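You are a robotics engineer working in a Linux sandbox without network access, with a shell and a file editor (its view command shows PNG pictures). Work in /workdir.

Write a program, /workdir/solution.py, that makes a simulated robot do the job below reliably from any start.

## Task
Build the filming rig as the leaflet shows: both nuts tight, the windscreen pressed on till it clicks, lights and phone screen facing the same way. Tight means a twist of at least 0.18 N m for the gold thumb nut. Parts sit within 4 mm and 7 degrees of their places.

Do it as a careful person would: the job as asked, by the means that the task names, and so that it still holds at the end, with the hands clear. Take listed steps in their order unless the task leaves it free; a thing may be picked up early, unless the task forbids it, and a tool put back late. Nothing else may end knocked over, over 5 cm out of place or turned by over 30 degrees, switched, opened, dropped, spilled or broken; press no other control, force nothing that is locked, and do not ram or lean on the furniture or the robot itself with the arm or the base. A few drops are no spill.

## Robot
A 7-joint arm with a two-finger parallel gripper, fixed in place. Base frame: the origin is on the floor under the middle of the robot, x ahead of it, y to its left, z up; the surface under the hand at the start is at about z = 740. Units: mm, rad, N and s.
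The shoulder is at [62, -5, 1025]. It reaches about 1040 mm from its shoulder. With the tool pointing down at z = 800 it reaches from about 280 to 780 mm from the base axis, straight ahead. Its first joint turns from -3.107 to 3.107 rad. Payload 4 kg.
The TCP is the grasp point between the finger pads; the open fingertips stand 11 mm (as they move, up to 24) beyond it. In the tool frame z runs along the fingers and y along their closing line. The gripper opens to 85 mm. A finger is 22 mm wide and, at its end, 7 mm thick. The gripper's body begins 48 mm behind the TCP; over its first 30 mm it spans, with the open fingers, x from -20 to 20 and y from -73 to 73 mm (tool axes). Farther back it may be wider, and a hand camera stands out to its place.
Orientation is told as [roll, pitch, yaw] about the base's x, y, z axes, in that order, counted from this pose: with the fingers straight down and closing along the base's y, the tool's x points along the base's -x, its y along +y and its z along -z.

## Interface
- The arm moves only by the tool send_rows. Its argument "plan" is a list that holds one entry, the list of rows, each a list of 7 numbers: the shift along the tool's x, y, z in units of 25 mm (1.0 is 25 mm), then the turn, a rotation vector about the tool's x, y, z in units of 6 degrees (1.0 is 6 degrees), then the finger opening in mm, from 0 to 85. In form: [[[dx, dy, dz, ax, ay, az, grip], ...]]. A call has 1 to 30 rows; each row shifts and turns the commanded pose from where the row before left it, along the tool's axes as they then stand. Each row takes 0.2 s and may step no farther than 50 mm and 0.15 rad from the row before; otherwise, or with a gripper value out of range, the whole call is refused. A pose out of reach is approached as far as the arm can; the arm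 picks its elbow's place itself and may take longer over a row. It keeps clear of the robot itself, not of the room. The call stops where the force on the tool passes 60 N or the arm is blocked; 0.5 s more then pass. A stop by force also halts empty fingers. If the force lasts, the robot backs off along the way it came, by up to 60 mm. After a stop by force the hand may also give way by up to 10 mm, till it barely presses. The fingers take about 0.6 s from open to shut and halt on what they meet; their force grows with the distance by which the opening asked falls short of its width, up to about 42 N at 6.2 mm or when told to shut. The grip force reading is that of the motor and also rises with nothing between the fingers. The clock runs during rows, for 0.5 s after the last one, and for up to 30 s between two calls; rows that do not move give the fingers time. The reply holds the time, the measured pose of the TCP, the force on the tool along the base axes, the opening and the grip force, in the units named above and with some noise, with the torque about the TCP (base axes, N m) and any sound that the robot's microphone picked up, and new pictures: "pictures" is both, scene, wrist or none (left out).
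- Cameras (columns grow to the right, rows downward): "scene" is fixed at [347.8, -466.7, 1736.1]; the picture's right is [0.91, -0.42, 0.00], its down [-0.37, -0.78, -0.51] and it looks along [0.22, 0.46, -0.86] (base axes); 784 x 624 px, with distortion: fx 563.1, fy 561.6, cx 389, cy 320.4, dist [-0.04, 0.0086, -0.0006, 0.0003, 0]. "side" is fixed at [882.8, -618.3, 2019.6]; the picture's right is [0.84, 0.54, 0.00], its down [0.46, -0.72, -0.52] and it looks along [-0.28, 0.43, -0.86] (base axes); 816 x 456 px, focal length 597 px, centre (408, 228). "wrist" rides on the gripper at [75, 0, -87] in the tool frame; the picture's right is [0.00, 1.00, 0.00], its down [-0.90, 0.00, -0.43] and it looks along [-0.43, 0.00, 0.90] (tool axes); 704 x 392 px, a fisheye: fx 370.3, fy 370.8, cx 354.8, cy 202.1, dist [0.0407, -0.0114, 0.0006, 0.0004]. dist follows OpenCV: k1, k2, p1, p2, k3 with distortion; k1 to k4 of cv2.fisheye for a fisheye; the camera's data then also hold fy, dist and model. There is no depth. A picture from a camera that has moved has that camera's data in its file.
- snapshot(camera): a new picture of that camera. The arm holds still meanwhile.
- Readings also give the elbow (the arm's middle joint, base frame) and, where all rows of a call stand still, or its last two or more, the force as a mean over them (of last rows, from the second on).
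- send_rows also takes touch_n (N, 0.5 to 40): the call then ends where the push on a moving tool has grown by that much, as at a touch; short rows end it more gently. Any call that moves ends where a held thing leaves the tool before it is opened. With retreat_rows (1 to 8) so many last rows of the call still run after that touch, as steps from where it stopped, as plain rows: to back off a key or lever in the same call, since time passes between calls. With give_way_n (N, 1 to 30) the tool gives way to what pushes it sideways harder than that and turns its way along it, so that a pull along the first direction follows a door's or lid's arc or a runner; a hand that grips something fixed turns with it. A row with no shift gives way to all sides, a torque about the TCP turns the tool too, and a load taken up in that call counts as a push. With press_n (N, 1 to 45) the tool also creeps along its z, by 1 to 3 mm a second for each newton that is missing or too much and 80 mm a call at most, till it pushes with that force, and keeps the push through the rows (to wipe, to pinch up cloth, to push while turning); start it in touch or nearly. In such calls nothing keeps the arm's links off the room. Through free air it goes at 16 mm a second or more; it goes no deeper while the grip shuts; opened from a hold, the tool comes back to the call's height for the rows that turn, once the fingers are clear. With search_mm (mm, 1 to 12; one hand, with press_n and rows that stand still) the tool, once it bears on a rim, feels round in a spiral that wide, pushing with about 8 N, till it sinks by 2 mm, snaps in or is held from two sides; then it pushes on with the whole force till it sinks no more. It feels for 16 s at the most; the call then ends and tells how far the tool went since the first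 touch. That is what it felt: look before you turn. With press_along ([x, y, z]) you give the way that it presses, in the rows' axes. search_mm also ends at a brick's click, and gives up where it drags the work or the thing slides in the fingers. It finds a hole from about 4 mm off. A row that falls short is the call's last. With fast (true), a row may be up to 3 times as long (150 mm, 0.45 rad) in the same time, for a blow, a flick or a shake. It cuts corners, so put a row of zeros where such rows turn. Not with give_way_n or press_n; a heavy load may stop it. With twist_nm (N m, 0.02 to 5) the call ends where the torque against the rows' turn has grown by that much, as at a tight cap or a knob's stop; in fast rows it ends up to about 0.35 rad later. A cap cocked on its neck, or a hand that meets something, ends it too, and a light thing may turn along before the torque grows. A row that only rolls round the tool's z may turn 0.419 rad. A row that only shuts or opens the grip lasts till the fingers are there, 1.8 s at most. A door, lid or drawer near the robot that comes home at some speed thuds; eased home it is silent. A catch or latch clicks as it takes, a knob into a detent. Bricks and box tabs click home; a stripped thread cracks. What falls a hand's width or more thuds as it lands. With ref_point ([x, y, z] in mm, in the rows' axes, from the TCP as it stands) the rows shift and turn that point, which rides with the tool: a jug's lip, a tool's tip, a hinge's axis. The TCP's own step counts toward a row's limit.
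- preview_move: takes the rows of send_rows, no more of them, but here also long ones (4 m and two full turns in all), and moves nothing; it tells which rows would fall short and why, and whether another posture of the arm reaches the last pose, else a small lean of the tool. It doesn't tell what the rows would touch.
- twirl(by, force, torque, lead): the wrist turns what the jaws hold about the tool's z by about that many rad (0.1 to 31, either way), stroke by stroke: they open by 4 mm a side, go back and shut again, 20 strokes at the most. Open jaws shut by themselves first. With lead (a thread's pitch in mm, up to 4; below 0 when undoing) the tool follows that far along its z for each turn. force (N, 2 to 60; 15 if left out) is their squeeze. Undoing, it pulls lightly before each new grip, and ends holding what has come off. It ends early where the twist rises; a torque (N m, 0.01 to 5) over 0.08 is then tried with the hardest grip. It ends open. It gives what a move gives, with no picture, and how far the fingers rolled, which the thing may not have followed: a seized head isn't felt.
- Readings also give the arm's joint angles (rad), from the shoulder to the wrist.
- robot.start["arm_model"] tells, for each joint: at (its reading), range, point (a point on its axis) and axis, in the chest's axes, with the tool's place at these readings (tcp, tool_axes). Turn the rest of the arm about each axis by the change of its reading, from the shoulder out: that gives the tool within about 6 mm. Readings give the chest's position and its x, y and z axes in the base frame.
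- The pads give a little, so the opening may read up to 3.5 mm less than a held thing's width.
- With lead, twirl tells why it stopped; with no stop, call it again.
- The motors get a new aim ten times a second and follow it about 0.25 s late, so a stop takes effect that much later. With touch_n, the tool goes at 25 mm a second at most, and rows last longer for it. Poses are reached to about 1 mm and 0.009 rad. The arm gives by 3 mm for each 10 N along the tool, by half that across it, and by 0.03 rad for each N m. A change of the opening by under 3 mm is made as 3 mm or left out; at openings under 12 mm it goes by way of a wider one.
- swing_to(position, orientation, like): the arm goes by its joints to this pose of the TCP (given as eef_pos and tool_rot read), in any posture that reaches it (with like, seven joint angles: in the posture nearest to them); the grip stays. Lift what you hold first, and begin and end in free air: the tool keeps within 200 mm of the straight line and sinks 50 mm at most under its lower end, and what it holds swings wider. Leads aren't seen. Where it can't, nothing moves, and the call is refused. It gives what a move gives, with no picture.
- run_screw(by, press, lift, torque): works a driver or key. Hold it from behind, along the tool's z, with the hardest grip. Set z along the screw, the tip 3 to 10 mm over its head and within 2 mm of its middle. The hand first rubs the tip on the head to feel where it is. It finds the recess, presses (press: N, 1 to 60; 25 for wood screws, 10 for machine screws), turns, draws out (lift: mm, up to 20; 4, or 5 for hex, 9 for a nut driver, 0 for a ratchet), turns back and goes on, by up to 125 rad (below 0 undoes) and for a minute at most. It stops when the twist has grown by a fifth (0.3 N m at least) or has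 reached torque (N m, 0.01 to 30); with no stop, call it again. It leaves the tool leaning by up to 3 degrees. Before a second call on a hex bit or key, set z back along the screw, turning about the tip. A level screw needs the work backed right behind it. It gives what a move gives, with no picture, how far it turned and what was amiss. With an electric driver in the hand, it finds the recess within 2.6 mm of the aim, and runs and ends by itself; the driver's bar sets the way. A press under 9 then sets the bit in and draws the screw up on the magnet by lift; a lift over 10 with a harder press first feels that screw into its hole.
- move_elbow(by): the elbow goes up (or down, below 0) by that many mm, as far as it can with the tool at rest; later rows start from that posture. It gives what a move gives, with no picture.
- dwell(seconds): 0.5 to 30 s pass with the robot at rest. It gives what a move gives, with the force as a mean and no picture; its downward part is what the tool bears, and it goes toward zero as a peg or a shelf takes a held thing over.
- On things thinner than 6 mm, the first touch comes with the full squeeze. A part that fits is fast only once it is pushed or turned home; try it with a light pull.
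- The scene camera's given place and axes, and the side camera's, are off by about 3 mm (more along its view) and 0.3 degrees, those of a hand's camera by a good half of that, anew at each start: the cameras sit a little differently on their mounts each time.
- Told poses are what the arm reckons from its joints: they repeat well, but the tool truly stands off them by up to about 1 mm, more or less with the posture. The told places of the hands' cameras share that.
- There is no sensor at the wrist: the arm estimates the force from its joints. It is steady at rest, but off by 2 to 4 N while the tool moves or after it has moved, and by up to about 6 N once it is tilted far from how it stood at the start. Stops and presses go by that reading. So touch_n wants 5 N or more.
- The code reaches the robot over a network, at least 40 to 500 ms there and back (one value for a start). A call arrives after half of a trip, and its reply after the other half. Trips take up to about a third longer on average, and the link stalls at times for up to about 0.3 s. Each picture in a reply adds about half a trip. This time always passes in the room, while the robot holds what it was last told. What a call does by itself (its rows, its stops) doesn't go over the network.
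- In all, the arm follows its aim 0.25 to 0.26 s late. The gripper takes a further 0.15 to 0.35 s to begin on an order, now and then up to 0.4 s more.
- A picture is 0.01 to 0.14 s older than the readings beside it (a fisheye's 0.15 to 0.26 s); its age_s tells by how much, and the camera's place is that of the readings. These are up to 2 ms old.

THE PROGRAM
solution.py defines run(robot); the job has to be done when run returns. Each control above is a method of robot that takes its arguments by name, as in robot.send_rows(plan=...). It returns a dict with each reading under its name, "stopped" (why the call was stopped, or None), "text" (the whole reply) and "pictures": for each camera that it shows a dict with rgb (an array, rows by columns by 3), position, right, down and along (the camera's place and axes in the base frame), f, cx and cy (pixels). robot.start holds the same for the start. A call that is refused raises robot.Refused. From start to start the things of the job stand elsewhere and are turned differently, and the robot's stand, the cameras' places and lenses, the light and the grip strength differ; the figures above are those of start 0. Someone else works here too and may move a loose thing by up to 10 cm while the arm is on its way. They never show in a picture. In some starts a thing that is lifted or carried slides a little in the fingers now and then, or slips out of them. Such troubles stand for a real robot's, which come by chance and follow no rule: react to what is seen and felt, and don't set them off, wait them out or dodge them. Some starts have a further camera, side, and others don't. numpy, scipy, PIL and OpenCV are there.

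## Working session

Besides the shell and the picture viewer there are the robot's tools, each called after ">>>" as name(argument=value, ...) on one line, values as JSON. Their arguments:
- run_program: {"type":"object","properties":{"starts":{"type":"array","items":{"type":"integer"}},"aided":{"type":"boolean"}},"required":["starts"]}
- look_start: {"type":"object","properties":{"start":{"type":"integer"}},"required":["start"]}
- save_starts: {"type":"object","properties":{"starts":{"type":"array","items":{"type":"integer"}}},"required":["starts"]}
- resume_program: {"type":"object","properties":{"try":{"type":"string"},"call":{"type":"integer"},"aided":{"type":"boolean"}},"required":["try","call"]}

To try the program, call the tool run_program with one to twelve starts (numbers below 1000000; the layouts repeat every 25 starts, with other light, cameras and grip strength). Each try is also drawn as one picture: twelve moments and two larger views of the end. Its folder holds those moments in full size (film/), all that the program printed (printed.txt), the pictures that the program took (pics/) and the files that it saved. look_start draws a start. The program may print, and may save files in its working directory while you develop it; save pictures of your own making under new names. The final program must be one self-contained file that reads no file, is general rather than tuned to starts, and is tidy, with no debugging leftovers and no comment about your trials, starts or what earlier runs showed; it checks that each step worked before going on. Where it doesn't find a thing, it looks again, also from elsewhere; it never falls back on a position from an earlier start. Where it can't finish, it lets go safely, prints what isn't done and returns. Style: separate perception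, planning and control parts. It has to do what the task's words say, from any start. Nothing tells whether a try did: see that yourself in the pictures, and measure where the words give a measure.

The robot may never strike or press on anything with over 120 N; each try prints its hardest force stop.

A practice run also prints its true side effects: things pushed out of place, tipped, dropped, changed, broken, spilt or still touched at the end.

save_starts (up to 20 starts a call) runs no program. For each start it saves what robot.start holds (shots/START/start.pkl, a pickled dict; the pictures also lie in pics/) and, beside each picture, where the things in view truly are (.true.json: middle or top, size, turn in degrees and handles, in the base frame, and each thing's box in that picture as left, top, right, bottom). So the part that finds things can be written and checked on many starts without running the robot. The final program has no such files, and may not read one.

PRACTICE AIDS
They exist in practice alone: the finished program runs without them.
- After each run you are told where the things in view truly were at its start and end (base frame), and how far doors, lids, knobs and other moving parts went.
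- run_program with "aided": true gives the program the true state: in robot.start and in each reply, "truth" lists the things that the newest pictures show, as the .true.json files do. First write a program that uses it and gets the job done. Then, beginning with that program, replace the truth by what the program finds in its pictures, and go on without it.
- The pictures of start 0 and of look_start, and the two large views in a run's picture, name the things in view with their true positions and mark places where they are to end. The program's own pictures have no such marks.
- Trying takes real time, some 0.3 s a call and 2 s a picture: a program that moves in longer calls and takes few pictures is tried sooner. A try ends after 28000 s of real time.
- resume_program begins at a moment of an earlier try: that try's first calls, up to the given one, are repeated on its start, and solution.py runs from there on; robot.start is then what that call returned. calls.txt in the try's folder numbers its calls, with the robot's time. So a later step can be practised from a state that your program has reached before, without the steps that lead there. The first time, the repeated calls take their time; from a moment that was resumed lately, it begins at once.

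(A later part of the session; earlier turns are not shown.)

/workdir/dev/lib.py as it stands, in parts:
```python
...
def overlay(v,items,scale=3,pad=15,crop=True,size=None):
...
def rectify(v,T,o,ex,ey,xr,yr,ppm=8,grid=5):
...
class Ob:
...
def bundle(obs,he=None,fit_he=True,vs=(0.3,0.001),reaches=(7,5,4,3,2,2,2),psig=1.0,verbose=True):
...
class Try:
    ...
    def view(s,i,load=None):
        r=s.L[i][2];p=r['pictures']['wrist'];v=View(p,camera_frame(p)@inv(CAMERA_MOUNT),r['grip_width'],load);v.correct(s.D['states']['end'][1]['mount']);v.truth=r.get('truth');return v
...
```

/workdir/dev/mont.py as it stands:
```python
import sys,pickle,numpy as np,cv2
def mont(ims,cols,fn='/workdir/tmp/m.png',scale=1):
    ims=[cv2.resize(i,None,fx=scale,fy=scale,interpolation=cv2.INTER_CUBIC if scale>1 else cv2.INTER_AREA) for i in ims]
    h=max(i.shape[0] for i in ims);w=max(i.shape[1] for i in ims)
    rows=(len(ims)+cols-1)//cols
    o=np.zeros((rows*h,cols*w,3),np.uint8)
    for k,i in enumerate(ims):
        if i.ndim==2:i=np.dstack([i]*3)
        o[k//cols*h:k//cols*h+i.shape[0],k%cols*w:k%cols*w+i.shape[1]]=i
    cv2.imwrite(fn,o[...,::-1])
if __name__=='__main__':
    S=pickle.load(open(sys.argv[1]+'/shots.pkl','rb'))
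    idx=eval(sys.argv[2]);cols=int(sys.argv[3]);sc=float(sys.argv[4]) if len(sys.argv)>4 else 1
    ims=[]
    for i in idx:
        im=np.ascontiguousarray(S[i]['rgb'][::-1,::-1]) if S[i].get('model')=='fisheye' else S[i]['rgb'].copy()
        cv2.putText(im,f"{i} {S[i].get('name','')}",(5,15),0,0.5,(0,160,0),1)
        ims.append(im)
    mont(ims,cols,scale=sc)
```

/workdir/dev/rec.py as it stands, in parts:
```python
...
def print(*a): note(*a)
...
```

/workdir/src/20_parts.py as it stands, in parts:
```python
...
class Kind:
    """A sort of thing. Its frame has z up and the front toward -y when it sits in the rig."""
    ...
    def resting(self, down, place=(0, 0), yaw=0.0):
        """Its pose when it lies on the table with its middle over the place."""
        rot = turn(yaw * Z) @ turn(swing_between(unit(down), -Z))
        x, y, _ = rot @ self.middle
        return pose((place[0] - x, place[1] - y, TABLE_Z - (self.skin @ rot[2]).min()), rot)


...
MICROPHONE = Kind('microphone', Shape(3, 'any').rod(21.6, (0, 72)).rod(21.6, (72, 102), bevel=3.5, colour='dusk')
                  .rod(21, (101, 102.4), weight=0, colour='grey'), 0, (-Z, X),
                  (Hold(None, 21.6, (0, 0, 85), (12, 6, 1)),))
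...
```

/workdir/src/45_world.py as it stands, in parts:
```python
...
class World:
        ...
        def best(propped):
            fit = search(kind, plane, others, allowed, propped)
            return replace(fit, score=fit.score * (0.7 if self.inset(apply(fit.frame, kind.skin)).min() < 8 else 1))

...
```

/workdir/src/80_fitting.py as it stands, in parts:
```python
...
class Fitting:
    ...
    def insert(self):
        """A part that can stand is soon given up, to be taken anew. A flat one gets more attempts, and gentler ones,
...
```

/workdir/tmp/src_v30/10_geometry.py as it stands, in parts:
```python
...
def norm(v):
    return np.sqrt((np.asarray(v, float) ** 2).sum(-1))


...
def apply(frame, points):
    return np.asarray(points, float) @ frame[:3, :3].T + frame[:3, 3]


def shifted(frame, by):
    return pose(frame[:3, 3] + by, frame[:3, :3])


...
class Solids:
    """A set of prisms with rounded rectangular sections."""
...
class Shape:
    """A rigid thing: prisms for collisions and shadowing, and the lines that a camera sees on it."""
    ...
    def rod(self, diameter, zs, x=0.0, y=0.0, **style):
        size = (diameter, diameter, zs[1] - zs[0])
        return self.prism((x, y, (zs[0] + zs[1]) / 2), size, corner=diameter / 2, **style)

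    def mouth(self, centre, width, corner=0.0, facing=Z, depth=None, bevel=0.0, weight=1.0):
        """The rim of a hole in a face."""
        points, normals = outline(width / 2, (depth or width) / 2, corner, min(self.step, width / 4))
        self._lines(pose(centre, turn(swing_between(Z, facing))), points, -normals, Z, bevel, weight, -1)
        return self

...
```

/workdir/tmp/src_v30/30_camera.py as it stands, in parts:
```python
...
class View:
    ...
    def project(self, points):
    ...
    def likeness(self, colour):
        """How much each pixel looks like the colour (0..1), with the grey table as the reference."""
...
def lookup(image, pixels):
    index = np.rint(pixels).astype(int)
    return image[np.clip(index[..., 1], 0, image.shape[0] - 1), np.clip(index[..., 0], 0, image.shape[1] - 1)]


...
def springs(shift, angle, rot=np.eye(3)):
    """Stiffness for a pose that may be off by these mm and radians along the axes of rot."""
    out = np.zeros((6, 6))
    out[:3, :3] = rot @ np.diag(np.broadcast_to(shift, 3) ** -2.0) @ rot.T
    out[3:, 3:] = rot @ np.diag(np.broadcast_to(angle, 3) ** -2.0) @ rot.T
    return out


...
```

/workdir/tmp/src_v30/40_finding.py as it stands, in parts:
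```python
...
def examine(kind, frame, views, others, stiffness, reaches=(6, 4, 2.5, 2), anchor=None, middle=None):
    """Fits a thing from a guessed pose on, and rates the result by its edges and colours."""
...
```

```bash
cd /workdir; for r in 222 223 225 226; do echo "## $r"; grep -nE "DROPPED|NEAR|Setback|REVIEW|Not done" runs/031_start$r/notes.txt | cut -c1-170 | grep -A9 "DROPPED micro" | head -11; done; cat dev/lib.py | head -80; cat dev/replay.py
```

```text
## 222
168:[346] DROPPED microphone
169:[346] Setback: the microphone slipped out of the fingers.
170:[353]   NEAR microphone 0.27(0.39/0.73/139) [  10.74  -33.97 -105.35] tilt 90  T[ 7.2 19.   0.6] t90
171:[353] REVIEW
174:[371]   NEAR microphone 0.31(0.49/0.66/195) [11.02  8.42 -0.09] tilt 90  T[-1.   1.4  0.3] t90
175:[371]   NEAR microphone 0.33(0.48/0.70/163) [ 3.95  0.27 15.58] tilt 88  T[ -27.1 -585.1  -15.1] t90
176:[371]   NEAR microphone 0.37(0.58/0.66/173) [6.18 1.65 8.36] tilt 88  T[ -93.8 -165.6   -7.9] t90
180:[375]   NEAR microphone 0.34(0.48/0.77/67) [  4.59 -78.03  -8.3 ] tilt 90  T[-98.4 -87.6   0.4] t90
181:[375] Setback: the microphone is not where it should be.
182:[381]   NEAR microphone 0.29(0.40/0.77/147) [ 0.18 -1.04  5.  ] tilt 89  T[ -94.  -164.6  -12.9] t90
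## 223
244:[482] DROPPED microphone
245:[482] Setback: the microphone slipped out of the fingers.
246:[488]   NEAR microphone 0.39(0.58/0.70/139) [ -21.29    8.48 -109.14] tilt 90  T[-1.7 -2.   0.4] t90
254:[500] Setback: the microphone slipped out of the fingers.
255:[506]   NEAR microphone 0.31(0.45/0.71/131) [ -82.09  -49.68 -281.54] tilt 90  T[-0.7  0.5  0.4] t90
256:[506] REVIEW
258:[524]   NEAR microphone 0.30(0.39/0.83/75) [-0.29  0.12 -0.  ] tilt 90  T[-515.3 -147.     0.4] t90
259:[524]   NEAR microphone 0.29(0.39/0.80/125) [-0.12 -0.08  0.01] tilt 90  T[ -99.4 -807.3    0.7] t90
260:[524]   NEAR microphone 0.32(0.40/0.82/192) [-7.78 14.06 -0.06] tilt 90  T[ -84.6 -523.1    0.8] t90
261:[524]   NEAR microphone 0.30(0.39/0.82/76) [ 55.81 -22.23  -0.02] tilt 90  T[-513.2 -147.8    0.4] t90
## 225
156:[299] DROPPED microphone
157:[299] Setback: the microphone slipped out of the fingers.
158:[306]   NEAR microphone 0.26(0.34/0.78/138) [  -4.88   -7.75 -107.25] tilt 90  T[-2.5 15.2  0.4] t90
159:[306] REVIEW
162:[324]   NEAR microphone 0.33(0.49/0.73/91) [  2.97 -12.18   0.4 ] tilt 90  T[-1.6 -4.3  0.2] t90
163:[324]   NEAR microphone 0.33(0.47/0.83/34) [ 22.42 -48.54  -0.  ] tilt 90  T[-649.4   -0.8    0.4] t90
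164:[324]   NEAR microphone 0.33(0.49/0.70/171) [3.5  0.03 8.71] tilt 92  T[-180.5 -272.3   -8. ] t90
165:[324]   NEAR microphone 0.19(0.32/0.61/166) [ 8.89  7.13 27.55] tilt 57  T[-214.3 -757.5  -27.4] t90
167:[332]   NEAR microphone 0.24(0.36/0.69/152) [ -2.55 -12.52  -0.12] tilt 90  T[1.  7.9 0.2] t90
168:[332]   NEAR microphone 0.33(0.47/0.83/34) [ 22.42 -48.54  -0.  ] tilt 90  T[-649.4   -0.8    0.4] t90
## 226
222:[465] DROPPED microphone
223:[465] Setback: the microphone slipped out of the fingers.
224:[471]   NEAR microphone 0.32(0.53/0.63/140) [   3.53   23.45 -109.73] tilt 90  T[ 0.5 -2.4  1.4] t90
225:[471] REVIEW
228:[489]   NEAR rig 0.43(0.62/0.69/3083) [-0.78  1.37 -0.26] tilt 1  T[  9.5  13.3 -40.4] t0
229:[489]   NEAR microphone 0.32(0.45/0.76/73) [ 5.55 12.68 -0.  ] tilt 90  T[12.7 -3.9  0.4] t90
230:[489]   NEAR microphone 0.25(0.39/0.69/85) [0.   0.19 0.01] tilt 90  T[-140.3 -734.     0.4] t90
231:[489]   NEAR microphone 0.27(0.40/0.82/29) [-2.15  0.88  0.  ] tilt 90  T[-508.3   33.7    0.4] t90
232:[489]   NEAR microphone 0.28(0.40/0.81/33) [ 47.98 -19.65   0.02] tilt 90  T[-497.4   29.3    0.4] t90
234:[497]   NEAR microphone 0.28(0.44/0.68/101) [-12.86 -36.4  -40.49] tilt 90  T[18.8  0.7  0.3] t90
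import glob,pickle,sys,inspect,json,time
sys.path.insert(0,'/workdir/dev')
from mont import mont
for f in sorted(glob.glob('/workdir/src/*.py')): exec(compile(open(f).read(),f,'exec'))
np.set_printoptions(precision=2,suppress=True,linewidth=170)
def load(run):
    S=pickle.load(open(f'/workdir/runs/{run}/shots.pkl','rb')); out=[]
    for p in S:
        v=View(p,pose(*p['tcp']),p['grip']); v.name=p['name']; v.truth=p.get('truth'); v.q=p.get('q'); out.append(v)
    return out
def overlay(v,items,scale=3,pad=15,crop=True,size=None):
    P=[]
    for shape,T in items:
        p=apply(T,shape.contours(apply(inv(T),v.eye))[0]); P.append(v.project(p))
    P=np.vstack(P); P=P[v.inside(P,0)]
    if crop and len(P): lo=np.maximum(P.min(0)-pad,0).astype(int); hi=np.minimum(P.max(0)+pad,v.size).astype(int)
    else: lo=np.array([0,0]);hi=v.size
    if size: scale=size/max(hi-lo)
    im=cv2.resize(v.rgb[lo[1]:hi[1],lo[0]:hi[0]],None,fx=scale,fy=scale,interpolation=cv2.INTER_CUBIC)
    for p in (P-lo+.5)*scale-.5: cv2.circle(im,(int(p[0]*16),int(p[1]*16)),14,(0,255,0),-1,cv2.LINE_AA,4)
    return np.ascontiguousarray(im[::-1,::-1]) if v.fisheye else im
def rectify(v,T,o,ex,ey,xr,yr,ppm=8,grid=5):
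    xs=np.arange(xr[0],xr[1],1/ppm);ys=np.arange(yr[1],yr[0],-1/ppm)
    P=np.asarray(o,float)+xs[None,:,None]*ex+ys[:,None,None]*ey
    im=cv2.remap(v.rgb,v.project(apply(T,P)).astype(np.float32),None,cv2.INTER_CUBIC)
    for x in range(int(np.ceil(xr[0]/grid))*grid,int(xr[1]),grid):
        for y in range(int(np.ceil(yr[0]/grid))*grid,int(yr[1]),grid):
            c=(int(round((x-xr[0])*ppm)),int(round((yr[1]-y)*ppm)))
            cv2.circle(im,c,2 if x%(2*grid)==0 and y%(2*grid)==0 else 1,(0,200,0),-1)
        if x%(2*grid)==0: cv2.putText(im,str(x),(int((x-xr[0])*ppm)-10,12),0,.4,(0,130,0),1)
    for y in range(int(np.ceil(yr[0]/grid/2))*2*grid,int(yr[1]),2*grid): cv2.putText(im,str(y),(0,int((yr[1]-y)*ppm)+4),0,.4,(0,130,0),1)
    return im
def flat(x,y,z,yaw): return pose((x,y,z),turn(Z*yaw*DEG))
class Ob:
    def __init__(s,fn,T,views,free='',st=None,**P):
        s.fn=fn;s.T=T;s.T0=T;s.views=views;s.P={k:float(p.default) for k,p in inspect.signature(fn).parameters.items()};s.P.update(P);s.P0=dict(s.P)
        s.free=list(s.P) if free=='*' else free.split(); s.st=springs((20,20,.3),(.003,.003,.2)) if st is None else st
def bundle(obs,he=None,fit_he=True,vs=(0.3,0.001),reaches=(7,5,4,3,2,2,2),psig=1.0,verbose=True):
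    views=list({id(v):v for o in obs for v in o.views}.values())
    he=np.zeros(6) if he is None else np.array(he,float); vd={id(v):np.zeros(6) for v in views}
    n=6; vi={}
    for v in views: vi[id(v)]=n;n+=6
    for o in obs: o.i=n;n+=6+len(o.free)
    tw=lambda t:pose(t[:3],turn(t[3:]))
    for reach in reaches:
        for v in views: v.frame=v.told@tw(he)@tw(vd[id(v)]); v.cache.pop('hand',None)
        K=np.zeros((n,n));st=np.zeros(n);C=[];G=[];W=[]
        K[:6,:6]=springs(2.,.006) if fit_he else springs(1e-4,1e-7); st[:6]=he if fit_he else 0
        for v in views: i=vi[id(v)];K[i:i+6,i:i+6]=springs(*vs);st[i:i+6]=vd[id(v)]
        for o in obs:
            sh=o.fn(**o.P);o.shape=sh; i=o.i;K[i:i+6,i:i+6]=o.st; st[i:i+6]=np.r_[o.T[:3,3]-o.T0[:3,3],rotvec_of(o.T[:3,:3]@o.T0[:3,:3].T)]
            alt=[]
            for j,k in enumerate(o.free):
                K[i+6+j,i+6+j]=psig**-2; st[i+6+j]=o.P[k]-o.P0[k]; alt.append(o.fn(**{**o.P,k:o.P[k]+1e-4}))
            o.sc=[]
            for v in o.views:
                m=match_edges(v,sh,o.T,reach,own_hand=getattr(o,'own',False))
                if not m: continue
                c=np.zeros((len(m.gap),n)); c[:,i:i+6]=twist_columns(m,o.T[:3,3])
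                cc=-twist_columns(m,v.eye); Rc=v.frame[:3,:3]; cc=np.hstack([cc[:,:3]@Rc,cc[:,3:]@Rc]); c[:,:6]=cc; c[:,vi[id(v)]:vi[id(v)]+6]=cc
                e=apply(inv(o.T),v.eye); p0=sh.all_contours(e)[0]
                for j,a in enumerate(alt):
                    p1=a.all_contours(e)[0]
                    if len(p1)==len(p0): c[:,i+6+j]=(((p1-p0)[m.number]/1e-4)@o.T[:3,:3].T*m.slope).sum(1)
                C.append(c);G.append(m.gap);W.append(m.weight*m.trust); o.sc.append((m.weight*m.trust*np.exp(-.5*(m.gap/.8)**2)).sum()/m.weight.sum())
        step,N=robust_step(np.vstack(C),np.concatenate(G),np.concatenate(W),.4*reach,K,st)
        he+=step[:6]
        for v in views: vd[id(v)]+=step[vi[id(v)]:vi[id(v)]+6]
        for o in obs:
            o.T=twisted(o.T,step[o.i:o.i+6],o.T[:3,3])
            for j,k in enumerate(o.free): o.P[k]+=step[o.i+6+j]
    sg=np.sqrt(np.diag(np.linalg.inv(N)))
    for v in views: v.frame=v.told@tw(he)@tw(vd[id(v)]); v.d=vd[id(v)]
    if verbose:
        print('he',he[:3],he[3:]/DEG,'sig',sg[:3],sg[3:6]/DEG,'view rms',np.sqrt((np.array(list(vd.values()))**2).mean(0))*[1,1,1,57,57,57])
        for o in obs:
            o.shape=o.fn(**o.P)
            print(o.fn.__name__,o.T[:3,3],Rotation.from_matrix(o.T[:3,:3]).as_euler('xyz',degrees=True),'score',np.array(o.sc))
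            if o.free: print('    ',', '.join(f'{k}={o.P[k]:.2f}'+('?' if sg[o.i+6+j]>.3 else '') for j,k in enumerate(o.free)))
    return he
# replay(run, own=True) -> runs the try's own solution.py (or the present src) on its recorded replies
import pickle,glob,sys,cv2,numpy as np
sys.path.insert(0,'/workdir/dev')
def full_log(run):
    D=pickle.load(open(f'/workdir/runs/{run}/log.pkl','rb')); L=D['log']
    for cam in ('wrist','scene','side'):
        need=[r['pictures'][cam] for n,k,r in L if not isinstance(r,str) and cam in r['pictures']]
        files=sorted(glob.glob(f'/workdir/runs/{run}/pics/*_{cam}.png'),key=lambda f:int(f.split('/')[-1].split('_')[0]))
        if len(files)!=len(need): print('pics',cam,len(files),len(need))
        for p,f in zip(need[::-1],files[::-1]): p['rgb']=np.ascontiguousarray(cv2.imread(f)[...,::-1])
    return D
class Player:
    class Refused(Exception): pass
    def __init__(s,L,upto): s.L=L;s.i=0;s.start=L[0][2];s.upto=upto
    def __getattr__(s,name):
        def call(**k):
            s.i+=1
            if s.i>=len(s.L) or s.i>s.upto: raise KeyboardInterrupt
            n,k0,r=s.L[s.i]
            if n!=name or set(k)!=set(k0): print('DIVERGED at',s.i,name,n); raise KeyboardInterrupt
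            if isinstance(r,str): raise s.Refused(r)
            return r
        return call
def program(run,own=True):
    G={'__name__':'sol'}; import types; m=types.ModuleType('sol'); sys.modules['sol']=m; G=m.__dict__
    if own: exec(compile(open(f'/workdir/runs/{run}/solution.py').read(),f'/workdir/runs/{run}/solution.py','exec'),G)
    else:
        for f in sorted(glob.glob('/workdir/src/*.py'))+['/workdir/dev/rec.py']: exec(compile(open(f).read(),f,'exec'),G)
        G['STOP']=99
    return G
def replay(run,G,seat=None,upto=1e9,echo=True):
    import base64
    D=full_log(run); P=Player(D['log'],upto); G['STATE']=D['state0']; G['DEV']['echo']=True
    if not echo: G['_print']=lambda *a:None
    if seat is not None:
        n,s=D['states'][seat]; G['STATE']=base64.b64encode(pickle.dumps(s)); P.i=n; P.start={**D['log'][n][2],'pictures':{**D['log'][n][2]['pictures'],'scene':D['log'][0][2]['pictures']['scene']}}; G['DEV']['log']+=[None]*n
    G['run'](P); return G['DEV']['worker']
```

```bash
cd /workdir; sed -n 80,200p dev/lib.py; cat dev/rec.py | head -90
```

```text
    return he
from replay import full_log
KINDS={k.name:k for k in list(globals().values()) if isinstance(k,Kind)}
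class Try:
    def __init__(s,run): s.D=full_log(run); s.L=s.D['log']
    def world(s,seat):
        st=s.D['states'][seat][1]; return World(st['table'],[Thing(KINDS[n],f,None if i is None else SEATS[i]) for n,f,i in st['things']])
    def view(s,i,load=None):
        r=s.L[i][2];p=r['pictures']['wrist'];v=View(p,camera_frame(p)@inv(CAMERA_MOUNT),r['grip_width'],load);v.correct(s.D['states']['end'][1]['mount']);v.truth=r.get('truth');return v
    def he(s): M=s.D['states']['end'][1]['mount']; return np.r_[M[:3,3],rotvec_of(M[:3,:3])]
def load_cases(pattern='*'):
    for f in sorted(glob.glob(f'/workdir/tmp/loads/{pattern}.pkl')):
        for o in pickle.load(open(f,'rb')):
            o['views']=[]
            for p in o['pics']:
                v=View(p['pic'],camera_frame(p['pic'])@inv(CAMERA_MOUNT),p['opening']); v.correct(o['mount']); v.call,v.centre,v.tilt=p['call'],p['centre'],p['tilt']; o['views'].append(v)
            o['kind']=KINDS[o['kind']]; yield o
def top_view(W,marks=(),bodies=(),k=.55):
    im=np.full((int(1250*k),int(1750*k),3),255,np.uint8); px=lambda p:np.rint(np.stack([950-p[...,1],1200-p[...,0]],-1)*k).astype(np.int32)
    cv2.polylines(im,[cv2.convexHull(px(apply(W.table,TABLE.skin)))],True,(0,0,0))
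    for t in W.things:
        for s in range(len(t.solids)):
            S=t.solids; c=np.array(list(itertools.product((-1,1),repeat=3)))*S.half[s]@S.rot[s].T+S.centre[s]
            cv2.polylines(im,[cv2.convexHull(px(c))],True,(200,0,0) if t.seat else (0,0,200))
        cv2.putText(im,t.kind.name[:6],tuple(px(t.middle)+(6,-6)),0,.35,(0,120,0))
    for r in (320,650,725): cv2.circle(im,tuple(px(SHOULDER)),int(r*k),(200,200,200))
    for m in marks: cv2.drawMarker(im,tuple(px(np.asarray(m))),(255,0,255),1,8)
    for b in bodies:
        for q in px(b[::3]): cv2.circle(im,tuple(q),0,(255,140,0))
    return im
def states(run): return pickle.load(open(f'/workdir/runs/{run}/log.pkl','rb'))['states']
def wof(st): return World(st['table'],[Thing(KINDS[n],f,None if i is None else SEATS[i]) for n,f,i in st['things']])
def chain(W,t,seat):
    out=[]
    for _ in range(4):
        t0=time.time(); x=plan_transfer(W,t,seat)
        if not x: out.append('NONE'); break
        tool=x.grasp.tool_at(t.kind,t.frame)
        out.append('c%.1f pick%d place%d ->%s (%.0fs)'%(x.cost,tilt_of(tool,-Z)/DEG,tilt_of(x.target.frame@x.grasp.hand,-Z)/DEG,('SEAT' if x.target.seat.panel else x.target.seat.host.name) if x.target.seat else round(tilt_of(x.target.frame)/DEG),time.time()-t0))
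        if x.target.seat and x.target.seat.panel: break
        t.frame=x.target.frame
    return out

# ---------------- dev: recording and resuming ----------------
import pickle, traceback, time as _time, base64
np.set_printoptions(precision=2, suppress=True, linewidth=170)
KINDS = {k.name: k for k in list(globals().values()) if isinstance(k, Kind)}
DEV = dict(log=[], states={}, notes=['-'], worker=None)
def note(*a):
    DEV['notes'].append('[%d] ' % (len(DEV['log']) - 1) + ' '.join(str(round(x, 2)) if isinstance(x, float) else str(x) for x in a))
    if DEV.get('echo'): _print(DEV['notes'][-1])
_print = print
def print(*a): note(*a)
def state_of(w):
    return dict(table=w.world.table, mount=w.mount_error, scene=w.scene_error, things=[(t.kind.name, t.frame.copy(), SEATS.index(t.seat) if t.seat else None) for t in w.world.things])
def restore(w, s):
    w.world.table, w.mount_error, w.scene_error = s['table'], s['mount'], s.get('scene', np.eye(4))
    w.world.things = [Thing(KINDS[n], f, None if i is None else SEATS[i], checked=True) for n, f, i in s['things']]
    w.world.origins = {t.kind: t.frame[:3, 3] for t in w.world.things}
def strip(r):
    return {**r, 'pictures': {k: {a: b for a, b in p.items() if a != 'rgb'} for k, p in (r.get('pictures') or {}).items()}}
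class Recorder:
    def __init__(s, robot):
        s.robot, s.start, s.Refused = robot, robot.start, robot.Refused
        if 'scene' not in s.start['pictures']: s.start = {**s.start, 'pictures': {**s.start['pictures'], **robot.snapshot(camera='scene')['pictures']}}
        DEV['log'].append(('start', {}, strip(s.start)))
    def __getattr__(s, name):
        def call(**k):
            t0 = _time.time()
            if len(DEV['log']) > 1150: note('CAPPED'); raise KeyboardInterrupt
            try: r = getattr(s.robot, name)(**k)
            except s.Refused as e:
                DEV['log'].append((name, k, str(e))); note('REFUSED', name, e); raise
            DEV['log'].append((name, k, dict(strip(r), real=_time.time() - t0)))
            if 'heard' in r['text']: note('SOUND', r.get('heard'))
            return r
        return call
def hook(owner, name, after=None, before=None):
    d = globals(); f = d[name] if owner is None else getattr(owner, name)
    def g(*a, **k):
        try: before and before(*a, **k)
        except Exception: note('HOOK', traceback.format_exc()[-200:])
        r = f(*a, **k)
        try: after and after(r, *a, **k)
        except Exception: note('HOOK', traceback.format_exc()[-200:])
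        return r
    if owner is None: d[name] = g
    else: setattr(owner, name, g)
def delta(a, b, p=(0, 0, 0)): return '%s %s' % (apply(b, p) - apply(a, p), rotvec_of(b[:3, :3] @ a[:3, :3].T) / DEG)
def brief(f): return '%.2f(%.2f/%.2f/%.0f)' % (rating(f), f.score, f.colour, f.amount)
TN = {'base':'rig base','bar':'rig bar','microphone':'pencil mic','phone':'purple phone','leaflet':'rig leaflet'}
def terr(kind, frame):
    r = next((r for n, k, r in [e for e in DEV['log'] if e][::-1] if not isinstance(r, str) and r.get('truth')), None)
    c = [t for t in r['truth'] if TN.get(kind.name, kind.name) in t['name']] if r else []
    if not c: return ''
    m = apply(frame, kind.middle); t = min(c, key=lambda t: norm(m - t['centre']))
    return ' T%s t%d' % ((t['centre'] - m).round(1), t['tilt'])
hook(None, 'note_changes', lambda r, *a, **k: (DEV.update(quiet=0), (r[0] or r[1]) and note('  CHANGES', [[t.kind.name for t in x] for x in r])), lambda *a, **k: DEV.update(quiet=1))
hook(None, 'refit', lambda r, w, t, v: (not DEV.get('quiet') or rating(r) < 0.2) and note('  refit', t.kind.name, brief(r), delta(t.frame, r.frame, t.kind.middle), terr(t.kind, r.frame)))
hook(World, 'search_near', lambda r, w, k, p, *a, **o: note('  NEAR', k.name, brief(r), apply(r.frame, k.middle) - p, 'tilt', round(tilt_of(r.frame) / DEG), terr(k, r.frame)))
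hook(Outline, 'locate', lambda r, o, h, v, *a, **k: note('  load', 'SLIP' if r[1] else '', delta(h, r[0]), terr(o.kind, v.tool @ r[0])))
hook(Outline, 'learn', lambda r, o, h, v: note('  learn', delta(h, r), terr(o.kind, v.tool @ r)))
hook(Outline, 'measure', lambda r, o, h, v, s: note('  SHOWN', None) if r is None else note('  SHOWN', delta(h, r), terr(o.kind, v.tool @ r)))
hook(None, 'plan_site', lambda r, *a: note('site', r and (r[0][0, 0], r[1], [t.kind.name for t in r[2]]), 'cpu', _time.process_time()))
hook(Fitting, 'enter', lambda r, f, *a, **k: note('  enter', r, a, list(k.values()), 'short', float(f.short), f.arm.tool[:2, 3] - f.home[:2, 3]))
hook(Fitting, 'push_home', lambda r, f: note('  home', r, float(f.short)))
hook(Fitting, 'screw_down', lambda r, f: note('  screwed', r, float(f.short), f.arm.reply['stopped']))
hook(None, 'fit_in_seat', lambda r, w, t, v: note('  seated', t.kind.name, brief(r), delta(t.frame, r.frame), terr(t.kind, t.frame)))
hook(None, 'examine', lambda r, k, fr, v, o, st, *a, **b: st is HOSTING and note('  host', k.name, brief(r), delta(fr, r.frame, k.middle), terr(k, r.frame)))
hook(None, 'press_on', lambda r, w, t, f: note('  PRESSED', t.kind.name, float(f), 'short', float(r), w.arm.sounds))
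hook(None, 'stands_proud', lambda r, w, t, v: r and note('  PROUD', t.kind.name))
hook(None, 'has_fallen', lambda r, w, t, v: r and note('  FALLEN', t.kind.name))
hook(Arm, 'push', lambda r, a, f, i, fl: note('    push %d felt %.1f over floor %.1f' % (f, r, a.tool[2, 3] - fl)))
hook(Arm, 'twirl', lambda r, a, **k: note('    twirl', float(r), a.reply['stopped']))
hook(Worker, 'first_survey', lambda r, w: note('survey', [k.name for k in w.world.missing()]))
hook(Worker, 'shove', before=lambda w, t, p: note('SHOVE', t.kind.name, p[2][:3, 3] - p[1][:3, 3], round(tilt_of(p[1], -Z) / DEG)))
hook(Worker, 'review', before=lambda w: note('REVIEW'))
hook(Worker, 'lay_down', before=lambda w, t=None: note('lay down' if t else 'PARK'))
def _save(j, seats):
    w, i = j.worker, SEATS.index(seats[0])
    DEV['states']['c%d' % (len(DEV['log']) - 1)] = (len(DEV['log']) - 1, state_of(w))
    DEV['states'].setdefault(i, (len(DEV['log']) - 1, state_of(w)))
    if i >= STOP: raise KeyboardInterrupt
    note('=== seat', i, seats[0].kind.name, 't', w.arm.reply['time'], 'cpu', _time.process_time())
hook(Job, 'advance', before=_save)
hook(Worker, '__init__', lambda r, w, *a: DEV.update(worker=w))
hook(Worker, 'take', before=lambda w, t, g: note('take', t.kind.name, 'cost', float(g.cost), 'w', g.width, 'tilt', round(tilt_of(g.tool_at(t.kind, t.frame), -Z) / DEG), 'up-tilt', round(tilt_of(g.hand, -Z) / DEG)))
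hook(Worker, 'close_on', lambda r, w, *a: note('  width', w.arm.opening))
_survey, _room = Worker.first_survey, Job.make_room
Worker.first_survey = lambda w: restore(w, pickle.loads(base64.b64decode(STATE))) if STATE else _survey(w)
Job.make_room = lambda j: STATE or _room(j)
_run = run
```

```bash
cd /workdir; export OMP_NUM_THREADS=1 OPENBLAS_NUM_THREADS=1; cat > tmp/a.py <<'E'
import sys; sys.path.insert(0,'dev')
from lib import *
ims=[]
for run,c in (('031_start222',353),('031_start223',488),('031_start225',306),('031_start226',471)):
    T=Try(run)
    idx=[i for i in range(c-7,c+1) if not isinstance(T.L[i][2],str) and 'wrist' in T.L[i][2]['pictures']]
    print(run,idx)
    for i in idx[-3:]:
        v=T.view(i); t=[t for t in v.truth if 'pencil' in t['name']]
        if not t: continue
        if i==idx[-1]: print(t[0])
        p=v.project(np.array(t[0]['centre'])).astype(int)
        im=v.rgb[max(p[1]-80,0):p[1]+80,max(p[0]-80,0):p[0]+80]
        ims.append(cv2.resize(im,None,fx=1.8,fy=1.8,interpolation=cv2.INTER_CUBIC))
mont(ims,4,'tmp/m.png')
E
cat dev/mont.py; python tmp/a.py
```

```text
import sys,pickle,numpy as np,cv2
def mont(ims,cols,fn='/workdir/tmp/m.png',scale=1):
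    ims=[cv2.resize(i,None,fx=scale,fy=scale,interpolation=cv2.INTER_CUBIC if scale>1 else cv2.INTER_AREA) for i in ims]
    h=max(i.shape[0] for i in ims);w=max(i.shape[1] for i in ims)
    rows=(len(ims)+cols-1)//cols
    o=np.zeros((rows*h,cols*w,3),np.uint8)
    for k,i in enumerate(ims):
        if i.ndim==2:i=np.dstack([i]*3)
        o[k//cols*h:k//cols*h+i.shape[0],k%cols*w:k%cols*w+i.shape[1]]=i
    cv2.imwrite(fn,o[...,::-1])
if __name__=='__main__':
    S=pickle.load(open(sys.argv[1]+'/shots.pkl','rb'))
    idx=eval(sys.argv[2]);cols=int(sys.argv[3]);sc=float(sys.argv[4]) if len(sys.argv)>4 else 1
    ims=[]
    for i in idx:
        im=np.ascontiguousarray(S[i]['rgb'][::-1,::-1]) if S[i].get('model')=='fisheye' else S[i]['rgb'].copy()
        cv2.putText(im,f"{i} {S[i].get('name','')}",(5,15),0,0.5,(0,160,0),1)
        ims.append(im)
    mont(ims,cols,scale=sc)
031_start222 [351, 353]
{'name': 'silver pencil microphone', 'centre': [554.0, -171.0, 751.0], 'size': [22.0, 22.0, 102.0], 'yaw': -118.0, 'tilt': 90, 'foot_top_z': [736.0, 766.0]}
031_start223 [486, 488]
{'name': 'silver pencil microphone', 'centre': [437.0, -233.0, 751.0], 'size': [22.0, 22.0, 102.0], 'yaw': 176.0, 'tilt': 90, 'foot_top_z': [735.0, 767.0]}
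031_start225 [304, 306]
{'name': 'silver pencil microphone', 'centre': [376.0, -358.0, 751.0], 'size': [22.0, 22.0, 102.0], 'yaw': 91.0, 'tilt': 90, 'foot_top_z': [736.0, 766.0]}
031_start226 [469, 471]
{'name': 'silver pencil microphone', 'centre': [433.0, -239.0, 751.0], 'size': [22.0, 22.0, 102.0], 'yaw': 4.0, 'tilt': 90, 'foot_top_z': [738.0, 764.0]}
```

View /workdir/tmp/m.png

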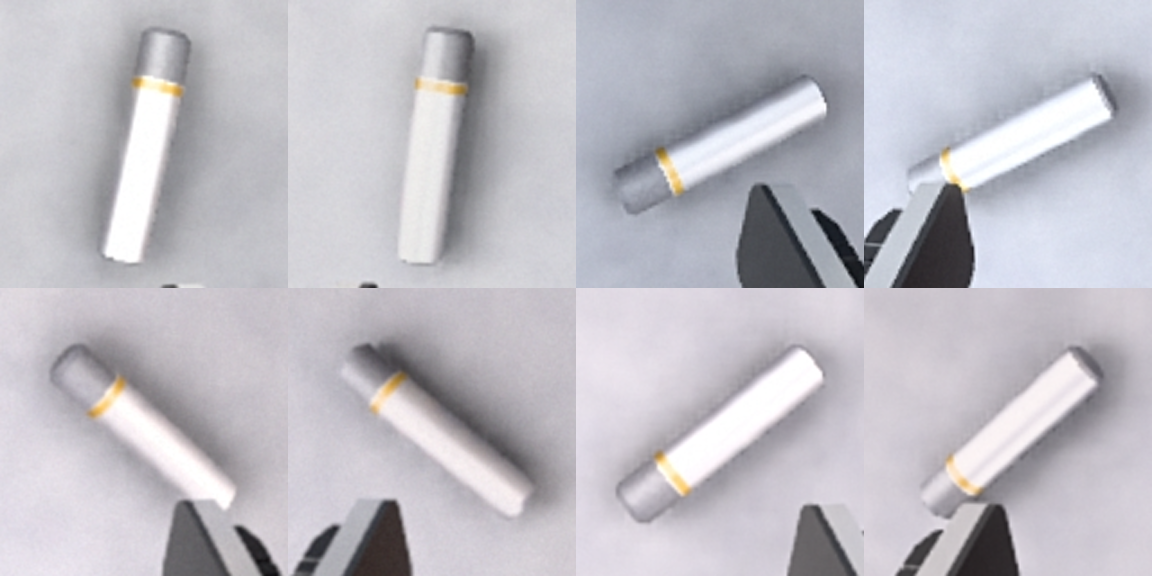

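```bash
cd /workdir; export OMP_NUM_THREADS=1 OPENBLAS_NUM_THREADS=1; cat > tmp/a.py <<'E'
import sys; sys.path.insert(0,'dev')
from lib import *
ims=[]
for run,a,b in (('031_start223',483,530),('031_start226',466,600)):
    T=Try(run); best=[]
    for i in range(a,min(b,len(T.L))):
        r=T.L[i][2]
        if isinstance(r,str) or 'wrist' not in r['pictures']: continue
        t=[t for t in r.get('truth',[]) if 'pencil' in t['name']]
        if not t: continue
        t=t[0]; d=norm(np.array(r['pictures']['wrist']['position'])-t['centre']); best.append((d,i,t))
    print(run,[(i,round(d),t['centre'],t['yaw']) for d,i,t in best][:9])
    for d,i,t in sorted(best,key=lambda x:x[0])[:2]:
        v=T.view(i); print(i,d,t)
        fits=[examine(MICROPHONE,MICROPHONE.resting(X,t['centre'][:2],y),[v],Solids(),springs((1,1,.3),(.002,.002,.2)),(9,6,4,2)) for y in np.arange(0,6.28,.15)]
        f=max(fits,key=rating); F=f.frame; F=shifted(F,np.array(t['centre'])-apply(F,51*Z))
        ims.append(rectify(v,F,(0,0,0),Z,Y,(-10,112),(-16,16),8))
mont(ims,1,'tmp/m.png')
E
python tmp/a.py
```

```text
031_start223 [(486, 302, [437.0, -233.0, 751.0], 176.0), (488, 299, [437.0, -233.0, 751.0], 176.0), (492, 237, [437.0, -233.0, 751.0], 176.0), (494, 211, [437.0, -233.0, 751.0], 176.0), (497, 170, [437.0, -233.0, 751.0], 176.0), (504, 341, [355.0, -277.0, 751.0], 126.0), (506, 296, [355.0, -277.0, 751.0], 126.0), (511, 816, [355.0, -277.0, 751.0], 126.0), (513, 721, [355.0, -277.0, 751.0], 126.0)]
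497 170.45178203820575 {'name': 'silver pencil microphone', 'centre': [437.0, -233.0, 751.0], 'size': [22.0, 22.0, 102.0], 'yaw': 176.0, 'tilt': 90, 'foot_top_z': [735.0, 767.0]}
494 210.78799776078333 {'name': 'silver pencil microphone', 'centre': [437.0, -233.0, 751.0], 'size': [22.0, 22.0, 102.0], 'yaw': 176.0, 'tilt': 90, 'foot_top_z': [735.0, 767.0]}
031_start226 [(469, 293, [433.0, -239.0, 751.0], 4.0), (471, 304, [433.0, -239.0, 751.0], 4.0), (475, 783, [433.0, -239.0, 751.0], 4.0), (477, 664, [433.0, -239.0, 751.0], 4.0), (479, 536, [433.0, -239.0, 751.0], 4.0), (482, 441, [433.0, -239.0, 751.0], 4.0), (485, 564, [433.0, -239.0, 751.0], 4.0), (487, 734, [433.0, -239.0, 751.0], 4.0), (489, 918, [433.0, -239.0, 751.0], 4.0)]
533 161.76507657711537 {'name': 'silver pencil microphone', 'centre': [403.0, -236.0, 751.0], 'size': [22.0, 22.0, 102.0], 'yaw': -178.0, 'tilt': 90, 'foot_top_z': [738.0, 764.0]}
528 184.6688658112136 {'name': 'silver pencil microphone', 'centre': [437.0, -239.0, 751.0], 'size': [22.0, 22.0, 102.0], 'yaw': 4.0, 'tilt': 90, 'foot_top_z': [736.0, 766.0]}
```

View /workdir/tmp/m.png

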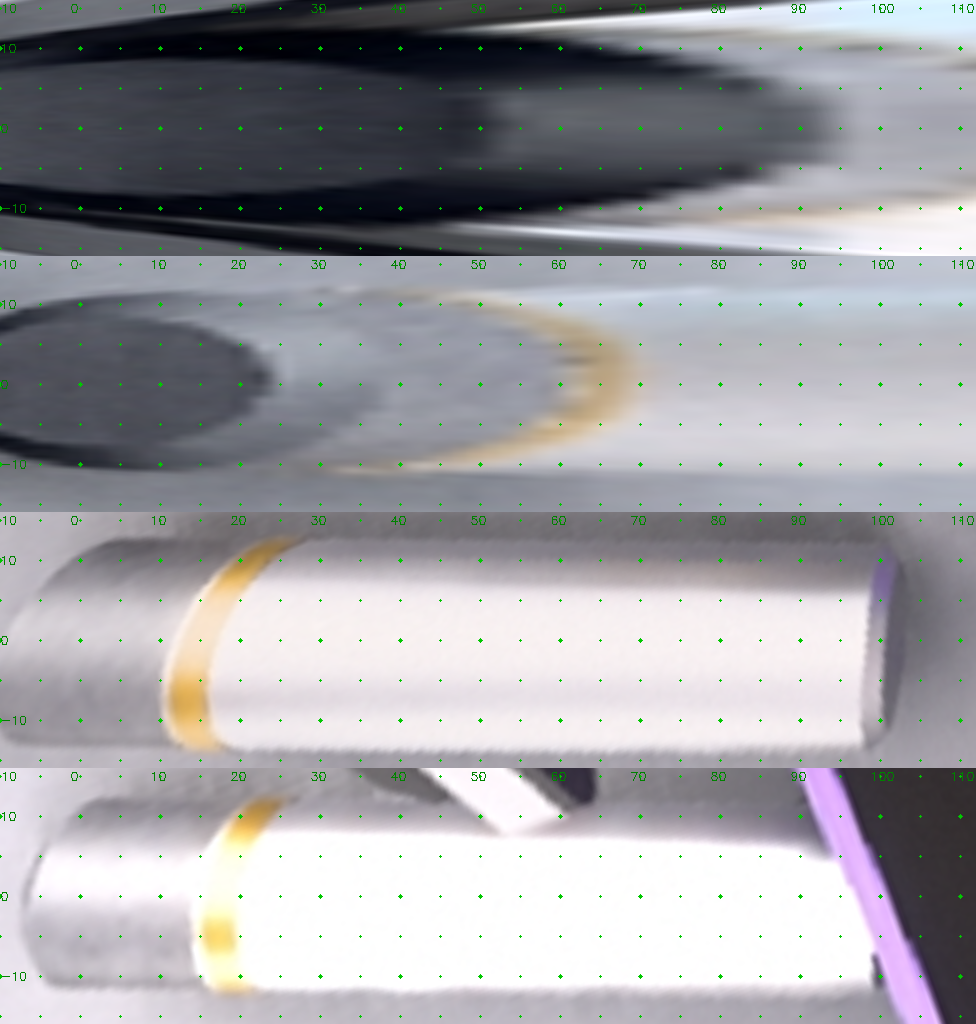

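```bash
cd /workdir; export OMP_NUM_THREADS=1 OPENBLAS_NUM_THREADS=1; cat > tmp/a.py <<'E'
import sys; sys.path.insert(0,'dev')
from lib import *
def mic(d=21.8,dh=21.8,b0=74,b1=78,h0=80,top=102,bev=2.5,foot=1.2,disc=16):
    return Shape(2,'any').rod(d,(0,b0),bevel=(foot,0)).rod(d+.2,(b0,b1)).rod(d,(b1,h0),weight=0).rod(dh,(h0,top),bevel=(0,bev)).mouth((0,0,top),disc,disc/2)
obs=[];ims=[]
for run,idx in (('031_start223',(486,488,492,494,497)),('031_start226',(469,471)),('031_start222',(351,353)),('031_start225',(304,306))):
    T=Try(run); V=[T.view(i) for i in idx]
    for v in V: v.told=v.frame
    t=[t for t in V[0].truth if 'pencil' in t['name']][0]
    K=Kind('m',mic(),0)
    # orientation by gold
    best=None
    for y in np.arange(0,6.28,.03):
        F=K.resting(X,t['centre'][:2],y); s=sum(lookup(v.likeness('gold'),v.project(apply(F,np.array([(-11*math.cos(a),11*math.sin(a),76) for a in np.linspace(-1,1,9)])))).astype(float).sum() for v in V)
        if best is None or s>best[0]: best=s,F
    obs.append(Ob(mic,best[1],V,'d dh b0 b1 h0 top bev foot disc',springs((3,3,.2),(.003,.003,.2))))
bundle(obs,fit_he=False,psig=1.5,reaches=(5,4,3,2,2,2))
for o in obs:
    for v in o.views: ims.append(overlay(v,[(o.shape,o.T)],size=290))
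mont(ims,4,'tmp/m.png')
E
python tmp/a.py
```

```text
he [0. 0. 0.] [-0.  0. -0.] sig [0. 0. 0.] [0. 0. 0.] view rms [0.21 0.23 0.06 0.04 0.03 0.01]
mic [ 434.02 -283.25  750.97] [ 0.8  89.95 86.63] score [0.6  0.64 0.76 0.81 0.75]
     d=22.07, dh=22.19, b0=74.37?, b1=78.30?, h0=79.51?, top=101.43?, bev=4.36?, foot=2.04?, disc=15.95
mic [ 435.72 -288.66  750.91] [-0.59 89.98 93.05] score [0.75 0.75]
     d=18.71, dh=21.88?, b0=75.11?, b1=76.80?, h0=78.68?, top=102.00?, bev=2.59?, foot=1.61?, disc=16.00?
mic [ 509.74 -146.25  750.86] [ -0.29  89.98 -28.73] score [0.46 0.83]
     d=19.74, dh=22.59?, b0=74.15?, b1=77.77?, h0=79.49?, top=101.00?, bev=2.75?, foot=1.79?, disc=16.00?
mic [ 326.13 -360.41  750.87] [ 0.45 90.    1.57] score [0.67 0.79]
     d=19.30, dh=19.42?, b0=73.99?, b1=79.26?, h0=79.48?, top=101.19?, bev=2.82?, foot=1.07?, disc=16.01?
```

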